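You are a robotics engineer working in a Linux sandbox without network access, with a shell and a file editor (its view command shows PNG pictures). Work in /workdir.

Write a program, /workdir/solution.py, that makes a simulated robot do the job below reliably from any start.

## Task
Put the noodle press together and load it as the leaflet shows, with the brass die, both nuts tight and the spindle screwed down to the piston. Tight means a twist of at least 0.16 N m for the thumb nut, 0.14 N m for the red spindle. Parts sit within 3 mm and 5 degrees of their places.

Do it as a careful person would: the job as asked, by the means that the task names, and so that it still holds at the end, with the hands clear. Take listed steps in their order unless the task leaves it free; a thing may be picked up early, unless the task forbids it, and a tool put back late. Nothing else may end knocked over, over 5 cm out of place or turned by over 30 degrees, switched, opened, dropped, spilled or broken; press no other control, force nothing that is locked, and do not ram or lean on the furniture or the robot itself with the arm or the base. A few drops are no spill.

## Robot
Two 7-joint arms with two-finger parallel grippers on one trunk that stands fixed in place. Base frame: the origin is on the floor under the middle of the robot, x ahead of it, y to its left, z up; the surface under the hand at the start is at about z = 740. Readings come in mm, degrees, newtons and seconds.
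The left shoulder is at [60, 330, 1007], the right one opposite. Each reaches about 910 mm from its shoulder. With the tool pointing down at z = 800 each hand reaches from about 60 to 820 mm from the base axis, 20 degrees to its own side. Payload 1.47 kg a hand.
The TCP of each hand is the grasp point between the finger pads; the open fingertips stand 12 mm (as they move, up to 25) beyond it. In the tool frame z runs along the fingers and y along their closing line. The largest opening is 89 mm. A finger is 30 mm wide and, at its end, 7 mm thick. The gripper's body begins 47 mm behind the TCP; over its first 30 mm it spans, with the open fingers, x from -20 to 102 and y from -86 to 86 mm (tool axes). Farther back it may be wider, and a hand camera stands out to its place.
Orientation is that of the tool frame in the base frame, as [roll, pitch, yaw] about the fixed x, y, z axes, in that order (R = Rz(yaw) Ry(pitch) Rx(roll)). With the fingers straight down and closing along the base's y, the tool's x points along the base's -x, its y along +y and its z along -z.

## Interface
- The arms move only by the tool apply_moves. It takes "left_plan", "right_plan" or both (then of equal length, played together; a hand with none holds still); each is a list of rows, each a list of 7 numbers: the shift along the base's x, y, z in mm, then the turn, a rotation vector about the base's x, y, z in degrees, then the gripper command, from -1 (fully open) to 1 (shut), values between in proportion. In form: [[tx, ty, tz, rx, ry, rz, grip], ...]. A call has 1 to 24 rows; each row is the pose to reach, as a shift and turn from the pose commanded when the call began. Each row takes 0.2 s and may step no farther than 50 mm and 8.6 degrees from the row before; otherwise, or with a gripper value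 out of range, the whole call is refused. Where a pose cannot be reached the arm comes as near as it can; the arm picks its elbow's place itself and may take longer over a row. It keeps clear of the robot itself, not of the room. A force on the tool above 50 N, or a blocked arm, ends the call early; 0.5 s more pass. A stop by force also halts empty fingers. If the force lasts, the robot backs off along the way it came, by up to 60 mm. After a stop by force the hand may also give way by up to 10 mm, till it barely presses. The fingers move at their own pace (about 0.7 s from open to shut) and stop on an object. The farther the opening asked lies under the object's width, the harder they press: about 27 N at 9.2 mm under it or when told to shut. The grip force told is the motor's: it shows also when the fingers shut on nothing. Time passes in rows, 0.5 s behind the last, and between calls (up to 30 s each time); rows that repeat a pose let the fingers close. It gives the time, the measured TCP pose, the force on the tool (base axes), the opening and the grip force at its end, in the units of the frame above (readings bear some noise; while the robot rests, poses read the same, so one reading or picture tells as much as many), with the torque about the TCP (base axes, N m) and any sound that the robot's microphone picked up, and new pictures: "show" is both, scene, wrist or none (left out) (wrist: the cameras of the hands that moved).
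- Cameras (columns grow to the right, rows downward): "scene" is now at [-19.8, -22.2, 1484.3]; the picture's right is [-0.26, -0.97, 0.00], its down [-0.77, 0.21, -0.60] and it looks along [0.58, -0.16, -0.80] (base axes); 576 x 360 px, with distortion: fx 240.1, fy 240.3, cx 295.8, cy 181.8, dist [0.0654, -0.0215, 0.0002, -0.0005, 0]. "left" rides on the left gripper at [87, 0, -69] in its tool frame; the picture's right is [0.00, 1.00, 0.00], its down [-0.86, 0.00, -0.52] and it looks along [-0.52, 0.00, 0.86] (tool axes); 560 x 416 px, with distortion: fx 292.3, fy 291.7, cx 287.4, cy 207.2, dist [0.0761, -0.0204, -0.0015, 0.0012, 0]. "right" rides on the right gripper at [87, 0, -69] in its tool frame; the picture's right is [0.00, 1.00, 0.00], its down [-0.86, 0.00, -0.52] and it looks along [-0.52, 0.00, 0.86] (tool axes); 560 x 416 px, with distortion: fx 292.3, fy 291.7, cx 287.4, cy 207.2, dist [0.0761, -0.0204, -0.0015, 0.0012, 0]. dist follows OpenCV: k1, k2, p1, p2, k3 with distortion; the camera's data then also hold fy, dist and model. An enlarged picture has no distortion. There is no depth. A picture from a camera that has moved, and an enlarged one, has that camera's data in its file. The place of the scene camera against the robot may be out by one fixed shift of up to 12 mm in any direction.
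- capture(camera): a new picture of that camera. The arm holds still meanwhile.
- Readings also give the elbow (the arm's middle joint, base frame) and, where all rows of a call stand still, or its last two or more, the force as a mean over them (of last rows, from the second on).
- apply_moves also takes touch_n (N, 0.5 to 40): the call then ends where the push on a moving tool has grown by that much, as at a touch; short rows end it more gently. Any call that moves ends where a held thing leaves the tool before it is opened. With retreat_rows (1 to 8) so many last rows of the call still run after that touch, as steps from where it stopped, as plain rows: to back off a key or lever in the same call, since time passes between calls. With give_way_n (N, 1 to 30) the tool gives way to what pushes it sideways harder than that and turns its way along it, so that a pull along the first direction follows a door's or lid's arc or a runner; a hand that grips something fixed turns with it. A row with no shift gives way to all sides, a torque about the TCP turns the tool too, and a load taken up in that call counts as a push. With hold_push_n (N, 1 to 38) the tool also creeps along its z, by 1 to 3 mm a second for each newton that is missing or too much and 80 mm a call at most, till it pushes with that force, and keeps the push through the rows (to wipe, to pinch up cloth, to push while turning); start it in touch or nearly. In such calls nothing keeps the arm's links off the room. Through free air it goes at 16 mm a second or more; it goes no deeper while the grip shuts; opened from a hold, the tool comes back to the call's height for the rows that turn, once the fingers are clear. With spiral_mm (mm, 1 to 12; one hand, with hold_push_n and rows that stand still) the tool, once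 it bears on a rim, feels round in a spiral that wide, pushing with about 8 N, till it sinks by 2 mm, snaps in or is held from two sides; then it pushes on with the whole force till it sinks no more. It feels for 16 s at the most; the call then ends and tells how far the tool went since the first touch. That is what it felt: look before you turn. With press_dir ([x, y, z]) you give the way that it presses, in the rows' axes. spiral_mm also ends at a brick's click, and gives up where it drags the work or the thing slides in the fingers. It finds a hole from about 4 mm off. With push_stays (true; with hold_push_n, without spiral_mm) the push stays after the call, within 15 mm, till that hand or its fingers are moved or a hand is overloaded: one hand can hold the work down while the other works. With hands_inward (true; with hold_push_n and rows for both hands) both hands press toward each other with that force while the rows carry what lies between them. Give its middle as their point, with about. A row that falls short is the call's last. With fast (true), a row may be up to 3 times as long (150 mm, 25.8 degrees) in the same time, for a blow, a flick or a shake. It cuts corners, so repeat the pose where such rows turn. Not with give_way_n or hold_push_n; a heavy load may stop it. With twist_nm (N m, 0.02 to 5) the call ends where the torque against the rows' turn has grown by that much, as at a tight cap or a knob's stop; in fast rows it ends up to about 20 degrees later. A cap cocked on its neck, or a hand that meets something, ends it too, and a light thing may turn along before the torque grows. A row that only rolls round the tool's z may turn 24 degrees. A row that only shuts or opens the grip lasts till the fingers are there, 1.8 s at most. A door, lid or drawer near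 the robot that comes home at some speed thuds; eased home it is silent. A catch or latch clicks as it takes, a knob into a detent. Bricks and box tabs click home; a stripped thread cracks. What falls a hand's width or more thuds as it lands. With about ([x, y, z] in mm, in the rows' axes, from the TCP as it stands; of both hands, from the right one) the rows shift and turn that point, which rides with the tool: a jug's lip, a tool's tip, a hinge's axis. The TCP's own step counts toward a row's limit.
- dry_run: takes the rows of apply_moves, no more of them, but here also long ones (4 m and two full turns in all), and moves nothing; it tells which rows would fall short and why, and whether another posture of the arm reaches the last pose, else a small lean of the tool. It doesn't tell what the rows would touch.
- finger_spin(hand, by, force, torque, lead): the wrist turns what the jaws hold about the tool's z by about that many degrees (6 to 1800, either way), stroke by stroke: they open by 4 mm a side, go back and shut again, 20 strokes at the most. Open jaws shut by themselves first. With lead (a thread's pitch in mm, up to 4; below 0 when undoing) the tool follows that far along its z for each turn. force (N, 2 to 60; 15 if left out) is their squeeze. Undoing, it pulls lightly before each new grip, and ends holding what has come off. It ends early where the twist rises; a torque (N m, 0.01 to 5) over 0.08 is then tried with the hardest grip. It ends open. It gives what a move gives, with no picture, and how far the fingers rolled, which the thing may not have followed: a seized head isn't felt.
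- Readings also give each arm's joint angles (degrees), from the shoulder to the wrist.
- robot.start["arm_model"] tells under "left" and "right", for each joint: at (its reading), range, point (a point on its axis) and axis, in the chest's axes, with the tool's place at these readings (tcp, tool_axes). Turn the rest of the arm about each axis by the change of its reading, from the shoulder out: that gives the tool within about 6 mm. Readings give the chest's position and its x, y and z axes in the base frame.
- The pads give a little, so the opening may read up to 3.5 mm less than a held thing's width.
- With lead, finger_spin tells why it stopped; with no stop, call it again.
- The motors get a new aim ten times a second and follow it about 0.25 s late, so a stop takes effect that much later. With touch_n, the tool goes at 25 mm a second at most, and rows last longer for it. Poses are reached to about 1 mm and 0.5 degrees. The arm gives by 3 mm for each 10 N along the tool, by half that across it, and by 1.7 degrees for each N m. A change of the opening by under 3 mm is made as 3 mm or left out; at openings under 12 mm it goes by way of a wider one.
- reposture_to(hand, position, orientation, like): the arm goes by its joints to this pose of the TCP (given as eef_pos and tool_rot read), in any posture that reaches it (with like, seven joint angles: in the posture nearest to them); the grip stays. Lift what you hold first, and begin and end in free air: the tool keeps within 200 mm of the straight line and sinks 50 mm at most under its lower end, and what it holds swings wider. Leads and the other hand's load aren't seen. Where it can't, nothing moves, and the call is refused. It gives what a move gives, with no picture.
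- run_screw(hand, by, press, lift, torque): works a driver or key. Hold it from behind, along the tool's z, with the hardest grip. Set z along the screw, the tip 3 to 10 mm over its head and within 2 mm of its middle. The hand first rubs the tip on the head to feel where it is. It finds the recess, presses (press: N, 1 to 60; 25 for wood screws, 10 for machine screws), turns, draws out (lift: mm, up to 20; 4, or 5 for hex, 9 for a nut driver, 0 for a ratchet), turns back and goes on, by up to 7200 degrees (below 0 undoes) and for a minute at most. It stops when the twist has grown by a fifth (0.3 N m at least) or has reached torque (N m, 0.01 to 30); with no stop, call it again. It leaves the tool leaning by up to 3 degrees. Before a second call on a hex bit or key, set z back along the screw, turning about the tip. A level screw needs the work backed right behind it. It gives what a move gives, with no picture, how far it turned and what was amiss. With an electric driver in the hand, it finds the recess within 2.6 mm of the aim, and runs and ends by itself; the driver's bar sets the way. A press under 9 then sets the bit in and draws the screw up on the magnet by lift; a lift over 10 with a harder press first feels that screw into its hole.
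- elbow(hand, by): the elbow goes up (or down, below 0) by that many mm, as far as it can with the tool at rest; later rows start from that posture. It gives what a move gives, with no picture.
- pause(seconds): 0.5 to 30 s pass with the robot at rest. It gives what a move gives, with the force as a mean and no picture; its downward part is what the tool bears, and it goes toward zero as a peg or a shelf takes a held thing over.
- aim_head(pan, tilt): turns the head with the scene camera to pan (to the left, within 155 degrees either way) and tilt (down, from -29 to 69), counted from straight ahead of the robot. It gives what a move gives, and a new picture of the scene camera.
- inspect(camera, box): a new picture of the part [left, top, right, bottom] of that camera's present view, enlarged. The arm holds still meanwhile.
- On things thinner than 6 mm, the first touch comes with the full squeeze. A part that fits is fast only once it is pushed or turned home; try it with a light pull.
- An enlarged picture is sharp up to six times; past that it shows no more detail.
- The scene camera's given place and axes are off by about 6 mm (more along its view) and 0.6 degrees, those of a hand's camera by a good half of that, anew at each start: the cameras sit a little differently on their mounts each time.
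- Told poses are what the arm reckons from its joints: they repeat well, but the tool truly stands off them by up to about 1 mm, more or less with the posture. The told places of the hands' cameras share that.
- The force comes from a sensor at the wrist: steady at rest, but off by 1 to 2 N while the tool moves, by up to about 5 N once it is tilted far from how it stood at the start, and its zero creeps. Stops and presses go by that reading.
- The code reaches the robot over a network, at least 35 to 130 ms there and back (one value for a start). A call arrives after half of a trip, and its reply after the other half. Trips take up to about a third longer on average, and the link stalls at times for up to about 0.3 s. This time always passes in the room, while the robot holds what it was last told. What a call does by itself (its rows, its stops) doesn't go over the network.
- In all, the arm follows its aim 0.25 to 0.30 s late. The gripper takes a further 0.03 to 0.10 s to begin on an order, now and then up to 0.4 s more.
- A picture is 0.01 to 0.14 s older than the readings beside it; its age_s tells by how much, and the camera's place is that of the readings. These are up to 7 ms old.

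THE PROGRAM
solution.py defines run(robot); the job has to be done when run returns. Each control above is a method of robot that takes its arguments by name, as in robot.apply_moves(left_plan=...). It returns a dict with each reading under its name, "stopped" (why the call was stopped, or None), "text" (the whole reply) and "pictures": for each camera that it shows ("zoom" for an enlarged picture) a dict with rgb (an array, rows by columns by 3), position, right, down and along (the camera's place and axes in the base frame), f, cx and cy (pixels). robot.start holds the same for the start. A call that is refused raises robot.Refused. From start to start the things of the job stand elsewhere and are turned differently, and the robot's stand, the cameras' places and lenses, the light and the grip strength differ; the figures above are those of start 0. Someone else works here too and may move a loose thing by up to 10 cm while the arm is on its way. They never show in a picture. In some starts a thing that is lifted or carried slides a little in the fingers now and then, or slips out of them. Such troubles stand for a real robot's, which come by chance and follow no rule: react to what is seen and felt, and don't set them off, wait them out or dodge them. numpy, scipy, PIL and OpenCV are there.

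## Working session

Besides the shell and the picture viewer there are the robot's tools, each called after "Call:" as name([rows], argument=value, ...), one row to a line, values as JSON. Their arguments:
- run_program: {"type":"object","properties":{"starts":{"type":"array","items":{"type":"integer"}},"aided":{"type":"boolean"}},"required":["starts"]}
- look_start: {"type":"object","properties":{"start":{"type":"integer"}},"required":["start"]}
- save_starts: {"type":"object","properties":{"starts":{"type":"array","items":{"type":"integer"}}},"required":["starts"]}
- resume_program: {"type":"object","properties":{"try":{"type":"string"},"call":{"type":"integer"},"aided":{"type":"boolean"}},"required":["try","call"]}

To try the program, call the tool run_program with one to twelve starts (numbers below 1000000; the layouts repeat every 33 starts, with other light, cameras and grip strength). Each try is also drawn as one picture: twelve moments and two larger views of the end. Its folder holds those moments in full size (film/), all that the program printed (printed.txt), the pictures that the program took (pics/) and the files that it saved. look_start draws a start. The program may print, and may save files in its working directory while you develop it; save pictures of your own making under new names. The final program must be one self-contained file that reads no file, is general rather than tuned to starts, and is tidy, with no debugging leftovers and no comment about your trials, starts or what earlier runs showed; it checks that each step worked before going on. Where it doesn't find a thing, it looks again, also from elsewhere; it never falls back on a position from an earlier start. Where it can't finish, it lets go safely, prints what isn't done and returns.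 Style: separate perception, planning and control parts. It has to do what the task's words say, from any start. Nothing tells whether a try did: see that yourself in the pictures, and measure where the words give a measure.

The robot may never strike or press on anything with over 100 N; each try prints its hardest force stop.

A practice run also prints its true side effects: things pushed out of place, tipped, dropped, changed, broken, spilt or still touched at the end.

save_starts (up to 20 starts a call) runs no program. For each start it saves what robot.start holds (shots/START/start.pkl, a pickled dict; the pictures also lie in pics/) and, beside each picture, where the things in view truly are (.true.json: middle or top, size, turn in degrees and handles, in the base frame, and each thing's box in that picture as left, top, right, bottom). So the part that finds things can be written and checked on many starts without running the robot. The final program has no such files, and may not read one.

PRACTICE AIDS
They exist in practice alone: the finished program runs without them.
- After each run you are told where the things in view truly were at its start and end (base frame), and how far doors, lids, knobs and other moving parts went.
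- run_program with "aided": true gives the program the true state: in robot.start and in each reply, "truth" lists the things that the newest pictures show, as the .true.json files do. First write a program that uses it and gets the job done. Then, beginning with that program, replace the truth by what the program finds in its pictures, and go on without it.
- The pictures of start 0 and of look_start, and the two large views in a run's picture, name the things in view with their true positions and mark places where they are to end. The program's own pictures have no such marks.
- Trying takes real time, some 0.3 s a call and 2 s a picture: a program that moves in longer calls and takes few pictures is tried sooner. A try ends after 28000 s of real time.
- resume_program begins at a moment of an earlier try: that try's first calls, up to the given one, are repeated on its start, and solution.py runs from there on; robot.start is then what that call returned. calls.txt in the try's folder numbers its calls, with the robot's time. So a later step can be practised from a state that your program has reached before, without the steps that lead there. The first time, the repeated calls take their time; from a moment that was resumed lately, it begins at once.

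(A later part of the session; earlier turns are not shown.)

```bash
cd /workdir && sed -n 1,300p src/5_job.py
```

```text
# ======================================================================================
# The job
# ======================================================================================

PARKED = {"left": (430, 400, 1230, 0, 0, 0), "right": (430, -300, 1230, 0, 0, 0)}
MOST_SETBACKS = 11
CARE = [{}, {"spacing": 5}, {"spacing": 5, "slack": 0.7}]  # how holds are sought, from the usual way to the last resort

# A step of the leaflet: the part, what it sits on and where, how far above that it is set down, the heights above
# that at which it enters something, the last stretch over which it is a snug fit, and its thread.
Step = collections.namedtuple("Step", "shape base place fall narrows snug thread", defaults=(0.0, None))
Thread = collections.namedtuple("Thread", "pitch torque")
STEPS = [
    Step(DISH, STAND, (0, 0, 24.5), 0, (4,)),
    Step(CRADLE, STAND, (0, 0, 76), 0, (139, 112)),
    Step(DIE, CRADLE, (0, 0, 8), 0, (8,)),
    Step(BARREL, DIE, (0, 0, 12.7), 0, (7,)),
    Step(DOUGH, BARREL, (0, 0, 0), 32, (38,)),
    Step(PISTON, BARREL, (0, 0, 53), 0, (17,), snug=13),
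    Step(BAR, STAND, (0, 0, 188), 0, (27,)),
    Step(NUT, STAND, (POST_X, 0, 202), 9, (4,), thread=Thread(1.5, 0.28)),
    Step(NUT, STAND, (-POST_X, 0, 202), 9, (4,), thread=Thread(1.5, 0.28)),
    Step(SPINDLE, BAR, (0, 0, -4), 17, (4,), thread=Thread(4.0, 0.28)),
]


class Job:
    def __init__(self, robot):
        self.rig = Rig(robot)
        self.hands = self.rig.hands
        self.scene = None
        self.press = []  # the stand and the parts that are known to sit in it
        self.pending = None  # the part that has been set in but isn't checked yet
        self.last_seen = None  # where a part that has gone missing was last known to be
        self.doubted = []  # things that a look from above didn't confirm
        self.tries = collections.Counter()  # the grips tried in the present step, by hand and family
        self.failed_puts = 0  # with the present grip

    @property
    def stand(self):
        return self.press[0]

    @property
    def steps_left(self):
        return STEPS[max(len(self.press) - 1, 0):]

    # --- getting about ---

    def go(self, hand, tool, opening=None):
        if opening is not None:
            hand.asked = opening
        width = hand.opening if hand.load is not None else max(hand.opening, hand.asked)
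        other = self.hands[other_side(hand.side)]
        hand.travel(plan_route(self.scene, hand.side, hand.tool, tool, width, hand.load, other.balls))

    def park(self, *hands):
        for hand in hands:
            parked = tool_of(hand.side, PARKED[hand.side])
            if hand.misses(parked, 20, 10):
                self.go(hand, parked)

    def take_turn(self, side):
        """The hand of a side, with the other one out of its way."""
        self.park(self.hands[other_side(side)])
        return self.hands[side]

    def unfold(self):
        """Brings both arms from any start into their easy posture, clear of the head's view."""
        for hand in sorted(self.hands.values(), key=lambda hand: hand.side == "left"):
            here = stance_of(hand.side, hand.tool)
            wound = hand.joints[6] * (-1 if hand.side == "left" else 1)
            here[5] += 360 * round((wound - here[5]) / 360)
            above = np.array([here[0], max(here[1], PARKED["right"][1]), max(here[2], 1130), *here[3:]])
            hand.travel([here, above, np.array(PARKED[hand.side], float)])

    # --- getting to know the room ---

    def survey(self):
        """Finds the stand, calibrates the cameras on it, and finds what else is on the table."""
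        self.persist(self.unfold)
        self.find_stand()
        for side in sorted(SIDES, key=lambda side: -length(self.stand.centre - SHOULDERS[side])):
            if not any(self.persist(self.calibrate_hand, side) for _ in range(3)):
                print(f"the {side} camera sees the stand poorly")
        self.persist(self.park, *self.hands.values())
        self.rig.aim_head()
        close = self.rig.head_close()
        self.calibrate_head(close)
        close.camera = close.camera @ self.rig.head_error
        table, leaflets = find_room(self.rig.head_picture())
        self.scene = Scene(table, leaflets + self.press)
        self.scene.things += find_missing(close, self.scene)
        show(close, self.scene.things, "head")

    def find_stand(self):
        for aim in ((0, 52), (20, 45), (-20, 45), (0, 62)):
            self.rig.aim_head(*aim)
            wide = self.rig.head_picture()
            self.scene = Scene(*find_room(wide))
            self.press = search(wide, STAND, WORK_AREA, self.scene, slack=6)[:1]
            if self.press:
                self.stand.frame[2, 3] = TABLE_Z
                self.scene.things.append(self.stand)
                return
        raise Trouble("the stand is nowhere to be seen", final=True)

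    def calibrate_head(self, view):
        """Finds how the head's camera truly sits from where it sees the stand."""
        seen = Scan(view, STAND, *around(self.stand.centre, 50)).candidates(0, 1)[0]
        rough = inverse(view.camera) @ shifted(view.camera, self.stand.frame[:3, 3] - seen.frame[:3, 3])
        results = []
        for ahead in (-12, 0, 12):
            first = rough @ pose(ahead * unit(carry(inverse(view.camera), self.stand.centre)))
            error, stand = calibrate([View(view.rgb, view.camera @ first, view.f, *view.centre)], [self.stand.frame],
                                     (0.5, 0.5, 0.1), (6, 6, 7, 0.4, 0.4, 0.4))
            results.append((stand.score, first @ error))
        self.rig.head_error = max(results, key=lambda result: result[0])[1]
        trace("head", self.rig.head_error[:3, 3], rotation_vector(self.rig.head_error[:3, :3]), [round(r[0], 2) for r in results])

    def calibrate_hand(self, side):
        """Finds how a hand's camera truly sits, and where the stand is, from several views; tells whether they agree."""
        hand = self.take_turn(side)
        hand.camera_error = np.eye(4)
        tools = varied(*viewpoints(self.scene, hand.side, self.stand.centre - 25 * Z, (290, 370, 470, 590)), 4)
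        views, hiders = [], []
        for tool in sorted(tools, key=lambda tool: stance_of(hand.side, tool)[5]):
            self.go(hand, tool, FULL_OPENING)
            views.append(hand.picture(self.stand.skin, 25))
            hiders.append(hand.fingers)
        guesses = [Scan(view, STAND, *around(self.stand.centre, 130)).candidates(0, 1)[0].frame for view in views]
        hand.camera_error, stand = calibrate(views, guesses, (8, 8, 2), (3.5, 3.5, 6, 0.35, 0.35, 0.35), hiders)
        trace("calibrated", hand.side, hand.camera_error[:3, 3], rotation_vector(hand.camera_error[:3, :3]), stand.score, stand.frame[:3, 3], bearing(stand.frame[:3, 0]))
        self.stand.frame = stand.frame
        return stand.score > 0.42

    def loose(self, shape):
        return [thing for thing in self.scene.of(shape) if thing not in self.press]

    def is_doubted(self, thing):
        return any(other.shape is thing.shape and length(other.centre - thing.centre) < 15 for other in self.doubted)

    def forget(self, thing):
        """Counts a thing as missing, so that it is looked for anew."""
        self.scene.things.remove(thing)
        self.last_seen = thing.centre

    def look_from_elsewhere(self, target, distances, used=()):
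        """Brings a hand to where its camera looks at a point, from another direction than the eyes used; gives that hand."""
        options = []
        for side in SIDES:
            for tool, cost in zip(*viewpoints(self.scene, side, target, distances)):
                apart = min((angle_between(carry(tool, CAMERA_AT[:3, 3]) - target, eye - target) for eye in used), default=0)
                options.append((cost - min(apart, 50) / 10, side, tool))
        for _, side, tool in sorted(options, key=lambda option: option[0])[:5]:
            with contextlib.suppress(Trouble):
                self.go(self.take_turn(side), tool, FULL_OPENING)
                return self.hands[side]
        return None

    def lookouts(self):
        """Goes from one view of the table to the next: near the last trace, from the head, then all over.

        Each gives a picture, the rectangle to search in it, the camera's way to enlarge, and the fingers in view.
        """
        near = self.stand.centre if self.last_seen is None else self.last_seen
        places = [carry(self.stand.frame, (x, y, 0))[:2] for x, y in ((0, 130), (0, -130), (170, 0), (-170, 0))]
        places += list(itertools.product((380, 600, 800), range(-480, 600, 260)))
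        places.sort(key=lambda place: length(place - near[:2]))
        for place in ([] if self.last_seen is None else [near[:2]]) + [None] + places:
            if place is None:
                self.park(*self.hands.values())
                yield self.rig.head_close(), WORK_AREA, self.rig.head_picture, None
            elif self.scene.on_table(np.array([[*place, TABLE_Z]])):
                hand = self.look_from_elsewhere(np.append(place, TABLE_Z), (330, 420, 520))
                if hand:
                    yield hand.picture(), around(place, 220), hand.picture, hand.fingers

    def find(self, shape, needed=1):
        """Makes sure that enough loose things of a shape are known, and looks for one that has just gone missing."""
        enough = len(self.loose(shape)) >= needed
        if enough and self.last_seen is None:
            return
        for count, (view, area, enlarge, fingers) in enumerate(self.lookouts()):
            show(view, [], "search")
            seen = spot(view, shape, area, self.scene, enlarge, fingers)
            found = seen is not None and (seen.trust >= Sighting.SURE or self.stands_a_closer_look(seen, view.eye))
            if found or count > 0 and enough:
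                self.scene.things += [seen] if found else []
                self.last_seen = None
                return
        raise Trouble(f"the {shape.name} is nowhere to be seen", final=True)

    def stands_a_closer_look(self, seen, eye):
        """Whether a thing that was faintly seen from an eye also shows from near by and from another side."""
        if seen.trust < Sighting.FAINT or self.is_doubted(seen):
            return False
        hand = self.look_from_elsewhere(seen.centre, (220, 290, 380), [eye])
        if hand and self.look_for(hand, seen):
            return True
        self.doubted.append(seen)
        return False

    # --- taking ---

    def look_for(self, hand, thing):
        """Measures a loose thing from above; tells whether it is in sight. A faint likeness counts only where it is expected."""
        scene, view = self.scene.without(thing), hand.picture(thing.skin, 20)
        if not thing.lies_on_table:
            seen = best_fit([view], thing.shape, [thing.frame], (3, 3, 3, 5, 5, 4), hider(scene.things, hand.fingers))
            trace("look up there", thing.shape.name, seen.centre - thing.centre, seen.score)
            show(view, [seen], "look")
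            if seen.score > Sighting.LIKELY:
                thing.frame = nearest_twin(thing.shape, seen.frame, thing.frame)
                return True
        seen = search_about(view, thing, scene, hand.fingers)
        trace("look", thing.shape.name, seen and (seen.centre - thing.centre, round(seen.trust, 2), round(seen.rank, 2), round(seen.colour, 2), round(lean(seen.frame), 1)))
        show(view, [seen] if seen else [], "look")
        if seen and seen.trust < (Sighting.FAINT + 0.06 if length(seen.centre - thing.centre) < 6 else Sighting.LIKELY):
            seen = None
        if seen is None or seen.trust < Sighting.SURE:
            wide = hand.picture()
            show(wide, [], "search")
            other = spot(wide, thing.shape, around(thing.centre, 130), scene, hand.picture, hand.fingers)
            if other and other.trust > Sighting.LIKELY and (seen is None or length(other.centre - seen.centre) > 6):
                seen = most_trusted(seen, other)
        if seen:
            thing.frame = nearest_twin(thing.shape, seen.frame, thing.frame)
        return seen is not None

    def reach_for(self, thing, way):
        """Brings the hand of a plan over a thing, and sees that this still lies as planned; gives the hand."""
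        hand, grip = self.take_turn(way.side), way.grip
        planned = thing.frame = way.frames[0]
        self.tries[way.side, grip.family] += 1
        self.go(hand, backed(thing.frame @ grip.frame, HOVER), roomy_opening(grip.width))
        found_again = self.is_doubted(thing)
        if not self.look_for(hand, thing) and not found_again:
            self.forget(thing)
            self.doubted.append(thing)
            raise Trouble(f"the {thing.shape.name} isn't where it was seen")
        if thing.shape is SPINDLE:
            thing.frame = rolled_like(thing.frame, planned)
        change = inverse(planned) @ thing.frame
        if length(change[:3, 3]) > 12 or length(rotation_vector(change[:3, :3])) > 15:
            raise Trouble(f"the {thing.shape.name} lies differently than seen before")
        self.doubted = [other for other in self.doubted if not found_again or other.shape is not thing.shape]
        return hand

    def pick(self, thing, way, lift):
        """Takes a thing with the hand and grip of a plan, and lifts it."""
        hand = self.reach_for(thing, way)
        hand.close_on(thing.shape, thing.frame @ way.grip.frame, way.grip.width)
        hand.load, self.failed_puts = Thing(thing.shape, inverse(hand.tool) @ thing.frame), 0
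        self.scene.things.remove(thing)
        hand.straight(shifted(hand.tool, lift), 10, rest=1)
        if self.measure_load(hand) > 12 or grip_depth(hand.load, hand.opening) < 4.5:
            self.lay_down(hand)
            raise Trouble(f"the {thing.shape.name} slid in the fingers and is taken anew")
        return hand

    def measure_load(self, hand, among=()):
        """Sees how the load sits in the fingers, and gives how far it has slid; among: things that may hide a part of it."""
        held = hand.held
        if held.shape is DOUGH:
            held.shape = model_dough(hand.opening / 39.4)
        view, hidden_by = hand.picture(held.skin, 16), hider(among, hand.fingers)
        seen = fit_held(view, held, hand.tool, hidden_by)
        show(view, [seen], "load", hidden_by)
        trace("load", hand.tool[:3, :3].T @ (seen.centre - held.centre), hand.tool[:3, :3].T @ rotation_vector(seen.frame[:3, :3] @ held.frame[:3, :3].T), round(seen.score, 2), 'depth', grip_depth(Thing(seen.shape, inverse(hand.tool) @ seen.frame), hand.opening))
        if seen.score < 0.35:
            raise Trouble(f"the {held.shape.name} isn't seen in the {hand.side} hand")
        hand.load.frame = inverse(hand.tool) @ seen.frame
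        return max(length(seen.centre - held.centre), angle_between(seen.frame[:3, 2], held.frame[:3, 2]))

    def present_holds(self, hand, frame, rise, **wishes):
        """The holds at a frame with the grip that a hand has on its load."""
        grip = Grip(inverse(hand.load.frame), hand.opening, 0, None)
        return Holds(self.scene, hand.load.shape, frame, Z * rise, grips=[grip], **CARE[-1], **wishes)

    def lay_down(self, hand, frame=None):
        """Sets the load on the table, at a given frame or wherever that is easiest."""
        shape = hand.load.shape
        frames = [frame] if frame is not None else [each for tilt in shape.tilts
                                                    for each in free_spots(self.scene, shape, tilt, (), 5, hand.held.centre)]
        for choice in (frames, [as_it_hangs(hand.side, hand.load, hand.opening, each) for each in frames]):
            ways = [self.present_holds(hand, each, LIFT).best(hand.side, 0) for each in choice]
            ways = [(cost + length(each[:3, 3] - hand.held.centre) / 60 + 3 * (abs(lean(each) - shape.tilts[0]) > 10), each)
                    for cost, each in ways if np.isfinite(cost)]
            if ways:
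                break
        else:
            raise Trouble(f"there is no place to lay the {shape.name} down")
        frame = min(ways, key=lambda way: way[0])[1]
        self.go(hand, shifted(frame, Z * LIFT) @ inverse(hand.load.frame))
        self.measure_load(hand)
        tool = frame @ inverse(hand.load.frame)
        hand.straight(shifted(tool, Z * 15))
        hand.feel_down(tool[2, 3])
```

```bash
cd /workdir && sed -n 301,600p src/5_job.py
```

```text
        self.scene.things.append(Thing(shape, frame))
        hand.let_go()

    def hand_over(self, giver, plan):
        """Passes the load to the other hand."""
        taker, grip = self.hands[other_side(giver.side)], plan.put.grip
        self.go(giver, plan.meeting @ inverse(giver.load.frame))
        self.measure_load(giver)
        self.go(taker, backed(giver.held.frame @ plan.second, HOVER), roomy_opening(grip.width))
        view = taker.picture(giver.held.skin, 12)
        seen = fit_thing([view], giver.held, (1.5, 1.5, 1.5, 1, 1, 1), hider([], giver.fingers))
        show(view, [seen], "handover")
        trace("handover", seen.centre - giver.held.centre, seen.score)
        seen.frame = seen.frame @ plan.second @ inverse(grip.frame)
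        taker.close_on(seen.shape, seen.frame @ grip.frame, grip.width)
        taker.load = Thing(seen.shape, inverse(taker.tool) @ seen.frame)
        giver.let_go()
        self.park(giver)
        self.measure_load(taker)
        return taker

    def fetch(self, step):
        """Gets a step's part into a hand that can put it."""
        for hand in self.hands.values():
            if hand.load is not None:
                self.measure_load(hand)
                if self.failed_puts < 2:
                    return hand
                self.lay_down(hand)
        self.find(step.shape)
        for _ in range(5):
            thing, plan, lift = self.choose(step)
            if isinstance(plan, Carry):
                return self.pick(thing, plan, lift)
            if isinstance(plan, Handover):
                return self.hand_over(self.pick(thing, plan.take, lift), plan)
            if isinstance(plan, Relay):
                self.lay_down(self.pick(thing, plan.take, lift), plan.take.frames[1])
            else:
                self.reach_for(thing, plan.take).drag(thing.frame @ plan.take.grip.frame, plan.shift)
                thing.frame = shifted(thing.frame, plan.shift)
        raise Trouble(f"the {step.shape.name} doesn't come to lie well")

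    def holds_for(self, scene, thing, step, care):
        """The holds for taking a loose thing, and those for putting it in a scene."""
        seat, rise = self.seat_of(step, step.fall), self.rise_for(step)
        lift = LIFT if thing.lies_on_table else max(LIFT, seat[2, 3] + rise - thing.frame[2, 3])
        return (Holds(self.scene, thing.shape, thing.frame, Z * lift, [thing], **care).shun(self.tries),
                Holds(scene, thing.shape, seat, Z * rise, [thing], **care, **self.wishes_for(step)))

    def choose(self, step):
        """The loose thing to take for a step, the plan for it, and the shift that lifts it."""
        things = sorted(self.loose(step.shape), key=lambda thing: length(thing.centre - self.seat_of(step)[:3, 3]) + 10 * lean(thing.frame))
        for care, thing in itertools.product(CARE, things):
            picks, puts = self.holds_for(self.scene, thing, step, care)
            plan = plan_fetch(self.scene, picks, puts) or care is CARE[-1] and plan_drag(self.scene, thing)
            if plan:
                return thing, plan, picks.shift
        self.forget(things[0])
        raise Trouble(f"no hand can bring the {step.shape.name} to its place")

    def bring_forward(self, step):
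        """Moves a step's part to a free spot, if it couldn't be taken any more once the press has grown."""
        built = [Thing(earlier.shape, self.seat_of(earlier)) for earlier in STEPS[:STEPS.index(step)]]
        for hand in self.hands.values():
            if hand.load is not None:
                self.lay_down(hand)
        self.find(step.shape, 1 + sum(thing.shape is step.shape for thing in built))
        for thing in self.loose(step.shape):
            later = Scene(self.scene.table, self.scene.things + built)
            if not best_carries([Holds(later, thing.shape, thing.frame, Z * LIFT, [thing], slack=-0.3)]):
                for care in CARE:
                    picks, puts = self.holds_for(later, thing, step, care)
                    plan = best_carries([picks]) and plan_relay(self.scene, picks, puts)
                    trace("forward", thing.shape.name, care, plan and plan.cost)
                    if plan:
                        self.lay_down(self.pick(thing, plan.take, picks.shift), plan.take.frames[1])
                        break

    # --- putting ---

    def seat_of(self, step, above=0.0):
        bases = ([thing.frame for thing in self.press if thing.shape is step.base]
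                 or [self.seat_of(earlier) for earlier in STEPS if earlier.shape is step.base])
        return pose(carry(bases[0], step.place) + Z * above, self.stand.frame[:3, :3])

    @staticmethod
    def rise_for(step):
        return max(step.narrows) + 15.0

    @staticmethod
    def wishes_for(step):
        return {"upright": 3.0 if step.shape is NUT else 1.0, "threaded": step.thread is not None}

    def measure_press(self, hand, riders=()):
        """Sees where the press stands, as the hand's camera has it from here."""
        parts = self.press + list(riders)
        view = hand.picture(np.vstack([thing.skin for thing in parts]), 10)
        hidden_by = hider(parts + ([hand.held] if hand.load else []), hand.fingers)

        def fit_from(start):
            move_together(parts, shifted(start, Z * (TABLE_Z - start[2, 3])))
            return fit_thing([view], self.stand, (2, 2, 0.7, 0, 0, 0.5), hidden_by, riders=parts[1:])
        known = self.stand.frame
        seen = fit_from(known)
        trace("press", seen.frame[:3, 3] - known[:3, 3], wrap(bearing(seen.frame[:3, 0]) - bearing(known[:3, 0])), round(seen.score, 2))
        if seen.score < 0.36:
            view = hand.picture()
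            guesses = Scan(view, STAND, *around(known[:3, 3], 130)).candidates(0, 2)
            others = [fit_from(nearest_twin(STAND, fit_thing([view], guess, (5, 5, 0, 0, 0, 2), reach=14.0).frame, known)) for guess in guesses]
            trace("press wider", [(t.frame[:3, 3] - known[:3, 3], t.score) for t in others])
            seen = max([seen] + [other for other in others if other.score > max(seen.score + 0.08, 0.38)], key=lambda thing: thing.score)
        move_together(parts, seen.frame)
        show(view, parts, "press", hidden_by)
        if length(seen.frame[:3, 3] - known[:3, 3]) > 10 or angle_between(seen.frame[:3, 0], known[:3, 0]) > 5:
            raise Trouble("the press stands elsewhere than before")

    def put(self, hand, step):
        """Sets the load into its place in the press, or onto its thread, and lets go."""
        rise = self.rise_for(step)
        for extra in (0, 4, 8) if step.shape is DOUGH else (0,):
            cost, goal = self.present_holds(hand, self.seat_of(step, step.fall + extra), rise, **self.wishes_for(step)).best(hand.side, 0)
            if np.isfinite(cost):
                step = step._replace(fall=step.fall + extra, narrows=[narrow - extra for narrow in step.narrows])
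                break
        else:
            self.failed_puts = 2
            raise Trouble(f"the {step.shape.name} can't be put as it sits in the fingers")
        yaw = pose(axes=self.stand.frame[:3, :3].T @ goal[:3, :3])

        def aim(above):
            return self.seat_of(step, step.fall + above) @ yaw @ inverse(hand.load.frame)
        aside = 0.0 if step.shape.period != 180 else step.shape.skin[:, 1].max() + 12
        towards_arm = goal[:3, 1] * np.sign(goal[:3, 1] @ (SHOULDERS[hand.side] - goal[:3, 3]))
        self.failed_puts += 1
        self.go(hand, shifted(aim(rise), aside * towards_arm))
        if self.measure_load(hand) > 8:
            raise Trouble(f"the {step.shape.name} has slid in the fingers")
        self.measure_press(hand)
        hand.straight(aim(rise - 3))
        hand.straight(aim(rise - 7))
        try:
            self.insert(hand, step)
        except Trouble:
            if hand.is_holding():
                hand.draw_out(aim(rise)[2, 3])
            raise
        self.pending = Thing(step.shape, hand.held.frame if step.thread else self.seat_of(step))
        self.scene.things.append(self.pending)
        hand.let_go()

    def insert(self, hand, step):
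        """Lowers the load into the press by feel, and sees that it is down and hasn't just crept up in the fingers."""
        near_enough = 2.5 if step.snug else min(4.5, 0.55 * min(step.narrows))

        def height():
            return hand.held.frame[2, 3] - self.seat_of(step, step.fall)[2, 3]
        hand.tare()
        for attempt in range(1 if step.shape is DOUGH else 3):
            if attempt == 1 + bool(step.snug):
                hand.spiral_in()
                self.measure_load(hand, self.press)
            hand.lower(hand.tool[2, 3] - height(), step.narrows, step.snug)
            self.measure_load(hand, self.press)
            trace("inserted", height())
            if lean(hand.held.frame) > (15 if step.shape is DOUGH else 5):
                raise Trouble(f"the {step.shape.name} has caught on one side")
            if height() <= near_enough:
                break
        else:
            raise Trouble(f"the {step.shape.name} doesn't go in; it stays {height():.0f} mm too high")
        if step.thread:
            centre = hand.held.centre
            hand.start_thread(centre, free_turn(self.scene, hand.side, hand.tool, centre, hand.opening), step.thread)

    def tighten(self, thing, step):
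        """Screws a part that sits on its thread down until it is tight."""
        travel = thing.frame[2, 3] - self.seat_of(step)[2, 3]
        plan = plan_strokes(Holds(self.scene, step.shape, rolled_like(self.seat_of(step), thing.frame), Z * max(travel, 1), [thing],
                                  spacing=step.shape.period or 15))
        trace("strokes", plan.side, plan.grip.family, plan.angle, round(plan.cost, 1), "travel", travel)
        hand, thing.frame = self.take_turn(plan.side), shifted(plan.frame, Z * travel)
        self.go(hand, backed(thing.frame @ plan.grip.frame, HOVER), roomy_opening(plan.grip.width))
        self.measure_press(hand, [thing])
        view = hand.picture(thing.skin, 15)
        seen = best_fit([view], step.shape, [thing.frame], (1.5, 1.5, 3, 0, 0, 10 if step.shape.period else 0), hider(self.press, hand.fingers))
        trace("on thread", seen.centre - thing.centre, seen.score)
        show(view, [seen], "thread")
        if seen.score < 0.35:
            self.give_up_pending(None)
        thing.frame = nearest_twin(step.shape, seen.frame, thing.frame)
        hand.close_on(step.shape, thing.frame @ plan.grip.frame, plan.grip.width)
        try:
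            torque = hand.screw(thing, self.seat_of(step)[2, 3], plan.angle, step.thread)
        finally:
            hand.let_go()
        print(f"the {step.shape.name} is tight at {torque:.2f} N m")
        thing.frame = rolled_like(self.seat_of(step), thing.frame)

    def confirm(self, thing, step):
        """Checks by sight that a part sits in its place; in doubt, it looks from elsewhere too."""
        hand, eyes = min(self.hands.values(), key=lambda hand: length(hand.tool[:3, 3] - thing.centre)), []
        for _ in range(3):
            self.measure_press(hand, [thing])
            view, hidden_by = hand.picture(thing.skin, 15), hider(self.press, hand.fingers)
            seen = best_fit([view], thing.shape, [thing.frame], (2, 2, 2.5, 2, 2, 10 if thing.shape is SPINDLE else 1), hidden_by)
            miss = seen.centre - thing.centre
            trace("placed", step.shape.name, self.stand.frame[:3, :3].T @ miss, lean(seen.frame), seen.score)
            show(view, [seen], "placed", hidden_by)
            if seen.score > 0.35 and np.abs(miss).max() < 3.0 and lean(seen.frame) < 4.5:
                thing.frame = shifted(thing.frame, miss * (0.5, 0.5, 0))
                return
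            eyes.append(view.eye)
            hand = len(eyes) < 3 and self.look_from_elsewhere(thing.centre, (190, 260, 340), eyes)
            if not hand:
                break
        self.give_up_pending(seen if seen.score > 0.45 else None)

    def give_up_pending(self, seen):
        """Counts the part that was set in as loose again: where it is seen, or else as missing."""
        thing, self.pending = self.pending, None
        if seen:
            thing.frame = seen.frame
        else:
            self.forget(thing)
        raise Trouble(f"the {thing.shape.name} doesn't sit in its place")

    # --- the course of the job ---

    def install(self, step):
        if self.pending is None:
            self.put(self.fetch(step), step)
        if step.thread:
            self.tighten(self.pending, step)
        self.confirm(self.pending, step)
        self.press.append(self.pending)
        self.pending = None

    def recover(self):
        """After a setback: finds out what the hands still hold, and draws the empty ones back."""
        for hand in self.hands.values():
            if hand.load is not None and not hand.is_holding():
                trace("lost", hand.load.shape.name, "at", hand.held.centre)
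                held, step = hand.held, self.steps_left[0]
                seat = self.seat_of(step, step.fall if step.thread else 0)
                if held.shape is step.shape and length((held.frame - seat)[:2, 3]) < 10:
                    self.pending = Thing(step.shape, seat)
                    self.scene.things.append(self.pending)
                else:
                    self.last_seen = held.centre
                hand.let_go()
            elif hand.load is None and self.scene and self.scene.hand_gap(hand.side, hand.tool[None], hand.opening)[0] < 8:
                hand.let_go()

    def persist(self, action, *arguments):
        """Does something, again after each setback, and gives its result."""
        for setbacks in itertools.count():
            dump(self, len(self.press) - 1)
            try:
                if setbacks:
                    self.recover()
                result = action(*arguments)
                self.tries.clear()
                return result
            except Trouble as trouble:
                print(f"setback: {trouble}")
                if trouble.final or setbacks >= MOST_SETBACKS:
                    raise

    def complete(self):
        for action, step in itertools.product((self.bring_forward, self.install), self.steps_left):
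            self.persist(action, step)

    def withdraw(self, hand):
        """Lays down what a hand may hold, and takes it clear of the work."""
        if hand.load is not None:
            self.lay_down(hand)
        if self.scene:
            self.park(hand)


def run(robot):
    job = Job(robot)
    try:
        job.survey()
        job.complete()
        print("the press is put together and loaded")
    except Exception as trouble:
        print(f"stopped: {trouble}")
        trace(traceback.format_exc())
        print("not done: " + ", ".join(step.shape.name for step in job.steps_left))
    for hand in sorted(job.hands.values(), key=lambda hand: hand.load is not None):
        with contextlib.suppress(Trouble):
            job.persist(job.withdraw, hand)
```

```bash
cd /workdir && sed -n 1,300p src/3_planning.py
```

```text
# ======================================================================================
# Planning
# ======================================================================================

SIDES = ("left", "right")
SHOULDERS = {"left": np.array([60.0, 330.0, 1007.0]), "right": np.array([60.0, -330.0, 1007.0])}
UPPER_ARM, UPPER_CRANK = math.hypot(52.5, 293.0), math.atan2(52.5, 293.0)
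FOREARM, FOREARM_CRANK = math.hypot(77.5, 342.5), math.atan2(77.5, 342.5)
WRIST_BACK, WRIST_ASIDE = 247.0, 76.0
HOVER, LIFT = 75.0, 40.0


def other_side(side):
    return SIDES[1 - SIDES.index(side)]


class Postures:
    """The elbow-up postures of an arm for an array of tool poses."""

    def __init__(self, side, tools):
        self.side, axis = side, tools[..., :3, 2]
        flange = tools[..., :3, 3] - WRIST_BACK * axis - SHOULDERS[side]
        aside = unit(axis * dot(flange, axis)[..., None] - flange)
        for _ in range(5):
            wrist = flange + WRIST_ASIDE * aside
            self.reach = np.linalg.norm(wrist, axis=-1)
            span, along = np.clip(self.reach, 100, UPPER_ARM + FOREARM - 0.1)[..., None], unit(wrist)
            hinge = unit(np.cross(Z, along))
            ahead = (span ** 2 + UPPER_ARM ** 2 - FOREARM ** 2) / (2 * span)
            elbow = ahead * along + np.sqrt(UPPER_ARM ** 2 - ahead ** 2) * np.cross(along, hinge)
            link = unit(wrist - elbow)
            forearm = math.cos(FOREARM_CRANK) * link + math.sin(FOREARM_CRANK) * np.cross(hinge, link)
            wrist_hinge = unit(np.cross(forearm, axis))
            aside = np.cross(wrist_hinge, axis)
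        upper = np.arctan2(dot(elbow, np.cross(hinge, Z)), elbow[..., 2]) - UPPER_CRANK
        bend = np.arccos(np.clip(dot(unit(elbow), link), -1, 1)) + UPPER_CRANK + FOREARM_CRANK
        self.joints = np.degrees(np.stack([
            np.arctan2(along[..., 1], along[..., 0]), upper, 0 * upper, bend,
            np.arctan2(dot(np.cross(hinge, wrist_hinge), forearm), dot(hinge, wrist_hinge)),
            np.arccos(np.clip(dot(forearm, axis), -1, 1)),
            np.arctan2(-dot(tools[..., :3, 0], wrist_hinge), -dot(tools[..., :3, 0], aside))], -1))
        self.elbow, self.wrist, self.forearm = elbow + SHOULDERS[side], wrist + SHOULDERS[side], forearm

    @property
    def readings(self):
        """The joint angles as the robot counts them: the left arm mirrors the right."""
        return self.joints * ((-1, 1, -1, 1, -1, 1, -1) if self.side == "left" else 1)

    def strain(self, slack=0.0):
        """A cost for coming near the arm's limits, infinite beyond them; slack widens them a little."""
        swivel, _, _, _, twist, bend, roll = np.moveaxis(self.joints, -1, 0)
        inward = swivel if self.side == "right" else -swivel
        loads = [(self.reach, 590, 638, 5), (-self.reach, -290, -200, 20), (np.abs(roll), 85, 135, 12), (inward, 50, 85, 5),
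                 (np.abs(twist), 30, 115, 15), (-bend, -38, -18, 2), (bend, 120, 150, 10)]
        return sum(np.where(value > limit + slack * spare, np.inf, 2 * (np.maximum(value - easy, 0) / (limit - easy)) ** 2)
                   for value, easy, limit, spare in loads)

    def balls(self):
        """Centres and radii of balls that cover the arm from the elbow to the wrist."""
        centres = [self.elbow] + [self.wrist - self.forearm * back for back in range(0, 301, 50)]
        return np.stack(centres, -2), np.array([75.0, 70, 70, 60, 55, 55, 55, 60])


@functools.lru_cache(None)
def gripper_balls(opening):
    """Centres and radii of balls that cover the gripper, in the tool frame; the first ten are its fingertips."""
    half, tip, linkage = opening / 2, fingertip(opening), 32 + 36 * opening / FULL_OPENING
    balls = [(x, side * (half + 3), tip - back, 3.2) for back in (3, 9, 16, 24, 32) for side in (-1, 1) for x in (-12.5, -6, 0, 6, 12.5)]
    for side in (-1, 1):
        balls += [(x, side * (half + 6.5), tip - back, 6.5) for x in (-4, 4) for back in (14, 22, 30)]
        balls += [(x, side * (half + 10), tip - back, 14) for x in (-4, 4) for back in (46, 60)]
        balls += [(0, side * linkage * share, -62, 22) for share in (0.3, 0.65, 1.0)]
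        balls += [(0, side * 24, z, 30) for z in (-72, -95)] + [(0, side * 14, z, 40) for z in (-115, -145)]
    balls += [(-40, 0, -88, 20), (-40, 0, -108, 20), (87, 0, -69, 21)]
    balls += [(80 - 47 * share, 0, -80 - 40 * share, 11) for share in np.linspace(0, 1, 6)]
    balls += [(0, 0, z, 52) for z in (-190, -220, -250)]
    return np.array(balls)[:, :3], np.array(balls)[:, 3]


def gripper_at(tools, opening):
    centres, radii = gripper_balls(round(opening))
    return carry(tools, centres), radii


def arm_balls(side, tools, opening, load=None):
    """The balls of a hand, its arm and what it holds."""
    sets = [gripper_at(tools, opening), Postures(side, tools).balls()]
    if load is not None:
        sets.append((carry(tools, load.skin[::2]), np.zeros(len(load.skin[::2]))))
    return np.concatenate([centres for centres, _ in sets], -2), np.concatenate([radii for _, radii in sets])


def gap_between(balls, others):
    """The least gap between two sets of balls; the first may be an array of sets."""
    spans = cdist(balls[0].reshape(-1, 3), others[0].reshape(-1, 3)) - np.resize(others[1], others[0].size // 3)
    return (spans.min(1).reshape(balls[0].shape[:-1]) - balls[1]).min(-1)


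class Scene:
    """What is known of the room: the table with its walls, and the things on it."""

    ROOMY = 30.0

    def __init__(self, table, things):
        self.table, self.things = table, things

    def of(self, shape):
        return [thing for thing in self.things if thing.shape is shape]

    def without(self, thing):
        return Scene(self.table, [other for other in self.things if other is not thing])

    def gaps(self, centres, radii, skip=()):
        """The least gap between sets of balls and the table top, the walls and each thing, along the last axis."""
        radii = np.broadcast_to(radii, centres.shape[:-1])
        gaps = [(centres[..., 2] - radii).min(-1) - TABLE_Z, (self.table.distance(centres) - radii).min(-1) - 10.0]
        for thing in self.things:
            if thing not in skip:
                size = thing.shape.radius + self.ROOMY + (100.0 if thing.shape is LEAFLET else 0.0)
                offsets = centres - thing.centre
                near = np.einsum("...i,...i", offsets, offsets) < (size + radii) ** 2
                if near.any():
                    gap = np.full(near.shape, self.ROOMY)
                    gap[near] = thing.distance(centres[near]) - radii[near]
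                    gaps.append(gap.min(-1))
        return np.minimum(np.stack(gaps, -1), self.ROOMY)

    def hand_gap(self, side, tools, opening, load=None, other_arm=None):
        """The least gap to anything for each pose of a hand, its arm and what it holds."""
        balls = arm_balls(side, tools, opening, load)
        gap = self.gaps(*balls).min(-1)
        return gap if other_arm is None else np.minimum(gap, gap_between(balls, other_arm))

    def on_table(self, points, border=0.0):
        local = carry(inverse(self.table.frame), points)
        return bool((local[..., 0] > border - TABLE_DEPTH / 2).all() and (self.table.distance(points) > border).all())


def crowding(gaps):
    """A cost for narrow gaps, summed over the last axis."""
    return np.where(gaps < 1.0, np.inf, 2.0 * np.exp(-np.maximum(gaps, 0) / 4.0)).sum(-1)


# --- grips -----------------------------------------------------------------------------------

# Where the pads can bear on a shape: a frame whose y is the closing line, the stretch of its z that they can
# touch, the width there, and a cost.
Pinch = collections.namedtuple("Pinch", "frame low high width cost")
PINCHES = {
    DISH: [Pinch(pose((0, 42.2, 32), rotation(X * -8)), -7, 6, 6.5, 0), Pinch(pose(), 0, 6, 54, 2)],
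    CRADLE: [Pinch(pose((0, 28.8, 0)), 1, 15, 18.5, 0.3), Pinch(pose(), 1, 15, 76, 0)],
    DIE: [Pinch(pose(), 8, 19, 57, 0)],
    BARREL: [Pinch(pose(), 1, 69, 48, 0), Pinch(pose((22.5, 0, 35), rotation(X * 90)), -7, 7, 70, 3)],
    DOUGH: [Pinch(pose(), 41, 51, 39.4, 0), Pinch(pose(), 2, 14, 39.4, 3)],
    PISTON: [Pinch(pose(), 18, 33, 18, 0), Pinch(pose(), 2, 15, 41.6, 1), Pinch(pose((0, 0, 17), rotation(X * 90)), -8, 8, 34, 3)],
    BAR: [Pinch(pose((x, 0, 0)), 0, 14, 28, abs(x) / 20) for x in (0, -32, 32)] + [Pinch(pose((32, 0, 7), rotation(X * 90)), -14, 14, 14, 3)],
    NUT: [Pinch(pose(), 7.5, 16, 29.6, 0), Pinch(pose(), 0, 6.5, 18, 2), Pinch(pose((0, 0, 8.5), rotation(X * 90)), -9, 9, 17, 3)],
    SPINDLE: [Pinch(pose(), 49, 62, 42, 0), Pinch(pose(), 4, 42, 14, 0)],
}
PITCHES = sorted({*range(-180, 180, 15), -37, -22, -10, -5, 5, 10, 22, 37})
Grip = collections.namedtuple("Grip", "frame width cost family")


def roomy_opening(width):
    return min(width + 14.0, FULL_OPENING)


@functools.lru_cache(None)
def grips_of(shape):
    """All ways to hold a shape, as tool poses in its frame; the members of a family differ only by a small shift."""
    grips = []
    for number, pinch in enumerate(PINCHES[shape]):
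        heights = np.arange(pinch.low + 0.25, pinch.high, 0.5)
        line = carry(pinch.frame, heights[:, None] * Z)
        for pitch, flip in itertools.product(PITCHES, (0, 180)):
            attitude = pinch.frame @ pose(Z * heights.mean(), rotation(Y * pitch) @ rotation(X * 180) @ rotation(Z * flip))
            for aside, depth in itertools.product((0, -8, 8), np.arange(-18, 22.1, 2.0)):
                tool = attitude @ pose((aside, 0, depth - fingertip(pinch.width)))
                on_pad = carry(inverse(tool), line) - Z * fingertip(pinch.width)
                borne = 0.5 * ((np.abs(on_pad[:, 0]) < 13) & (on_pad[:, 2] < -1) & (on_pad[:, 2] > -34)).sum()
                if borne >= 4 and (aside == 0 or abs(wrap(2 * pitch)) > 20):
                    cost = pinch.cost + 16 / min(borne, 22) + 0.03 * abs(aside) + 0.01 * abs(depth - 8)
                    grips.append(Grip(tool, pinch.width, cost, (number, pitch, flip)))
    free = []
    for grip in grips:
        centres, radii = gripper_at(np.array([grip.frame, backed(grip.frame, 15), backed(grip.frame, 35)]), roomy_opening(grip.width))
        closed, _ = gripper_at(grip.frame, grip.width)
        free.append((shape.distance(centres) - radii).min() > 1.0 and (shape.distance(closed) - radii).min() > -1.5)
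    return [grip for grip, ok in zip(grips, free) if ok]


def symmetries(shape, spacing=15):
    """Turns that leave a shape the same to the fingers."""
    return np.array([turn(Z * yaw) for yaw in range(0, 360, 180 if shape.period == 180 else spacing)])


def rolled_like(frame, like):
    """A frame turned about its own z so that it differs least from another."""
    across = frame[:3, :3].T @ like[:3, :3]
    return frame @ turn(Z * math.degrees(math.atan2(across[1, 0] - across[0, 1], across[0, 0] + across[1, 1])))


def nearest_twin(shape, frame, like):
    """Of the frames in which a shape looks the same, the one that is turned least against another."""
    if not shape.period:
        return rolled_like(frame, like)
    yaw = bearing(frame[:3, :3].T @ rolled_like(frame, like)[:3, 0])
    return frame @ turn(Z * shape.period * round(yaw / shape.period))


class Holds:
    """The ways for each hand to hold a shape at a frame, coming along the tool's axis and leaving with it by a shift.

    The same holds serve to take a thing and, the other way round, to put it. upright weighs the tool's tilt;
    a threaded thing is best held so that the hand can go on to turn it clockwise; slack (0 to 1) gives up margins;
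    spacing is the angle between the holds around a round thing.
    """

    def __init__(self, scene, shape, frame, shift, skip=(), grips=None, upright=1.0, threaded=False, slack=0.0, spacing=15):
        self.scene, self.shape, self.shift, self.skip, self.grips = scene, shape, shift, skip, grips or grips_of(shape)
        self.threaded, self.slack = threaded, slack
        self.frames = frame @ symmetries(shape, spacing)
        self.tools = tools = self.frames[None] @ np.array([grip.frame for grip in self.grips])[:, None]
        tips = np.array([gripper_balls(round(grip.width))[0][:10] for grip in self.grips])
        tilts = np.degrees(np.arccos(np.clip(-tools[..., 2, 2], -1, 1)))
        live = tilts < 80
        self.floor = np.full(live.shape, np.inf)
        self.floor[live] = self._crowding(carry(tools[live], tips[np.nonzero(live)[0]])[:, None], 3.2)
        live = np.isfinite(self.floor)
        self.costs, self._exact = {}, {}
        for side in SIDES:
            there = Postures(side, tools[live])
            strain = np.max([there.strain(slack), Postures(side, shifted(tools[live], shift)).strain(slack),
                             Postures(side, backed(tools[live], HOVER)).strain(0.5 + slack)], axis=0)
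            self.costs[side] = np.full(live.shape, np.inf)
            self.costs[side][live] = (strain + upright * (tilts[live] / 25) ** 2 + (there.reach / 900) ** 2
                                      + ((there.joints[:, 6] + 90 * threaded) / 200) ** 2)

    def _crowding(self, centres, radii, share=1.0):
        """The cost of the narrowest gaps on ways of sets of balls."""
        return crowding(self.scene.gaps(centres, radii, self.skip).min(1) * share + 3.0 * self.slack)

    def shun(self, tries):
        """Makes holds dearer by how often they have been tried, counted by hand and family."""
        for side in SIDES:
            self.costs[side] += np.array([[0.7 * tries[side, grip.family] ** 2] for grip in self.grips])
        return self

    def bounds(self, side):
        """For each grip and frame, a cost that the hold can't go under."""
        return self.costs[side] + self.floor

    def exact(self, side, number):
        """The costs of the holds with one grip, for each of the frames in which the shape looks the same."""
        if (side, number) not in self._exact:
            costs = self._exact[side, number] = self.costs[side][number].copy()
            live = np.isfinite(costs)
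            if live.any():
                tools, width = self.tools[number, live], self.grips[number].width
                coming = np.stack([backed(tools, way) for way in np.linspace(0, HOVER, 5)], 1)
                leaving = np.stack([shifted(tools, shift) for shift in np.linspace(0, self.shift, 2 + int(length(self.shift) / 20))], 1)
                arm = Postures(side, np.concatenate([coming[:, ::4], leaving[:, -1:]], 1))
                costs[live] += self._crowding(*arm.balls(), 0.5) + np.maximum(
                    self._crowding(*gripper_at(coming, roomy_opening(width))), self._crowding(*gripper_at(leaving, width)))
        return self._exact[side, number]

    def best(self, side, number):
        costs = self.exact(side, number)
        if self.threaded:
            costs = costs + np.mean([np.minimum(np.roll(costs, 1 + count), 20) for count in range(len(costs) // 6)], axis=0) / 2
        return costs.min(), self.frames[costs.argmin()]


Carry = collections.namedtuple("Carry", "cost side grip frames")


def best_carries(ends, sides=SIDES, count=1):
    """The cheapest ways to hold a shape with one grip at each of the given Holds, at most one per hand and family."""
    grips, queue = ends[0].grips, []
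    for side in sides:
        bounds = sum(holds.bounds(side).min(1) for holds in ends) + [grip.cost for grip in grips]
        queue += [(bounds[number], side, number) for number in np.flatnonzero(np.isfinite(bounds))]
    found, tries = {}, collections.Counter()
    for bound, side, number in sorted(queue):
        if sum(way.cost <= bound for way in found.values()) >= count:
            break
        key = side, grips[number].family
        tries[key] += 1
        if tries[key] <= 6:
            costs, frames = zip(*[holds.best(side, number) for holds in ends])
            cost = grips[number].cost + sum(costs)
            if cost < (found[key].cost if key in found else np.inf):
                found[key] = Carry(cost, side, grips[number], frames)
    return sorted(found.values(), key=lambda way: way.cost)[:count]


def free_spots(scene, shape, tilt, skip, count, near=None):
    """Frames in which a shape can be laid on the table, with room around it, and near a point or within both hands' reach."""
```

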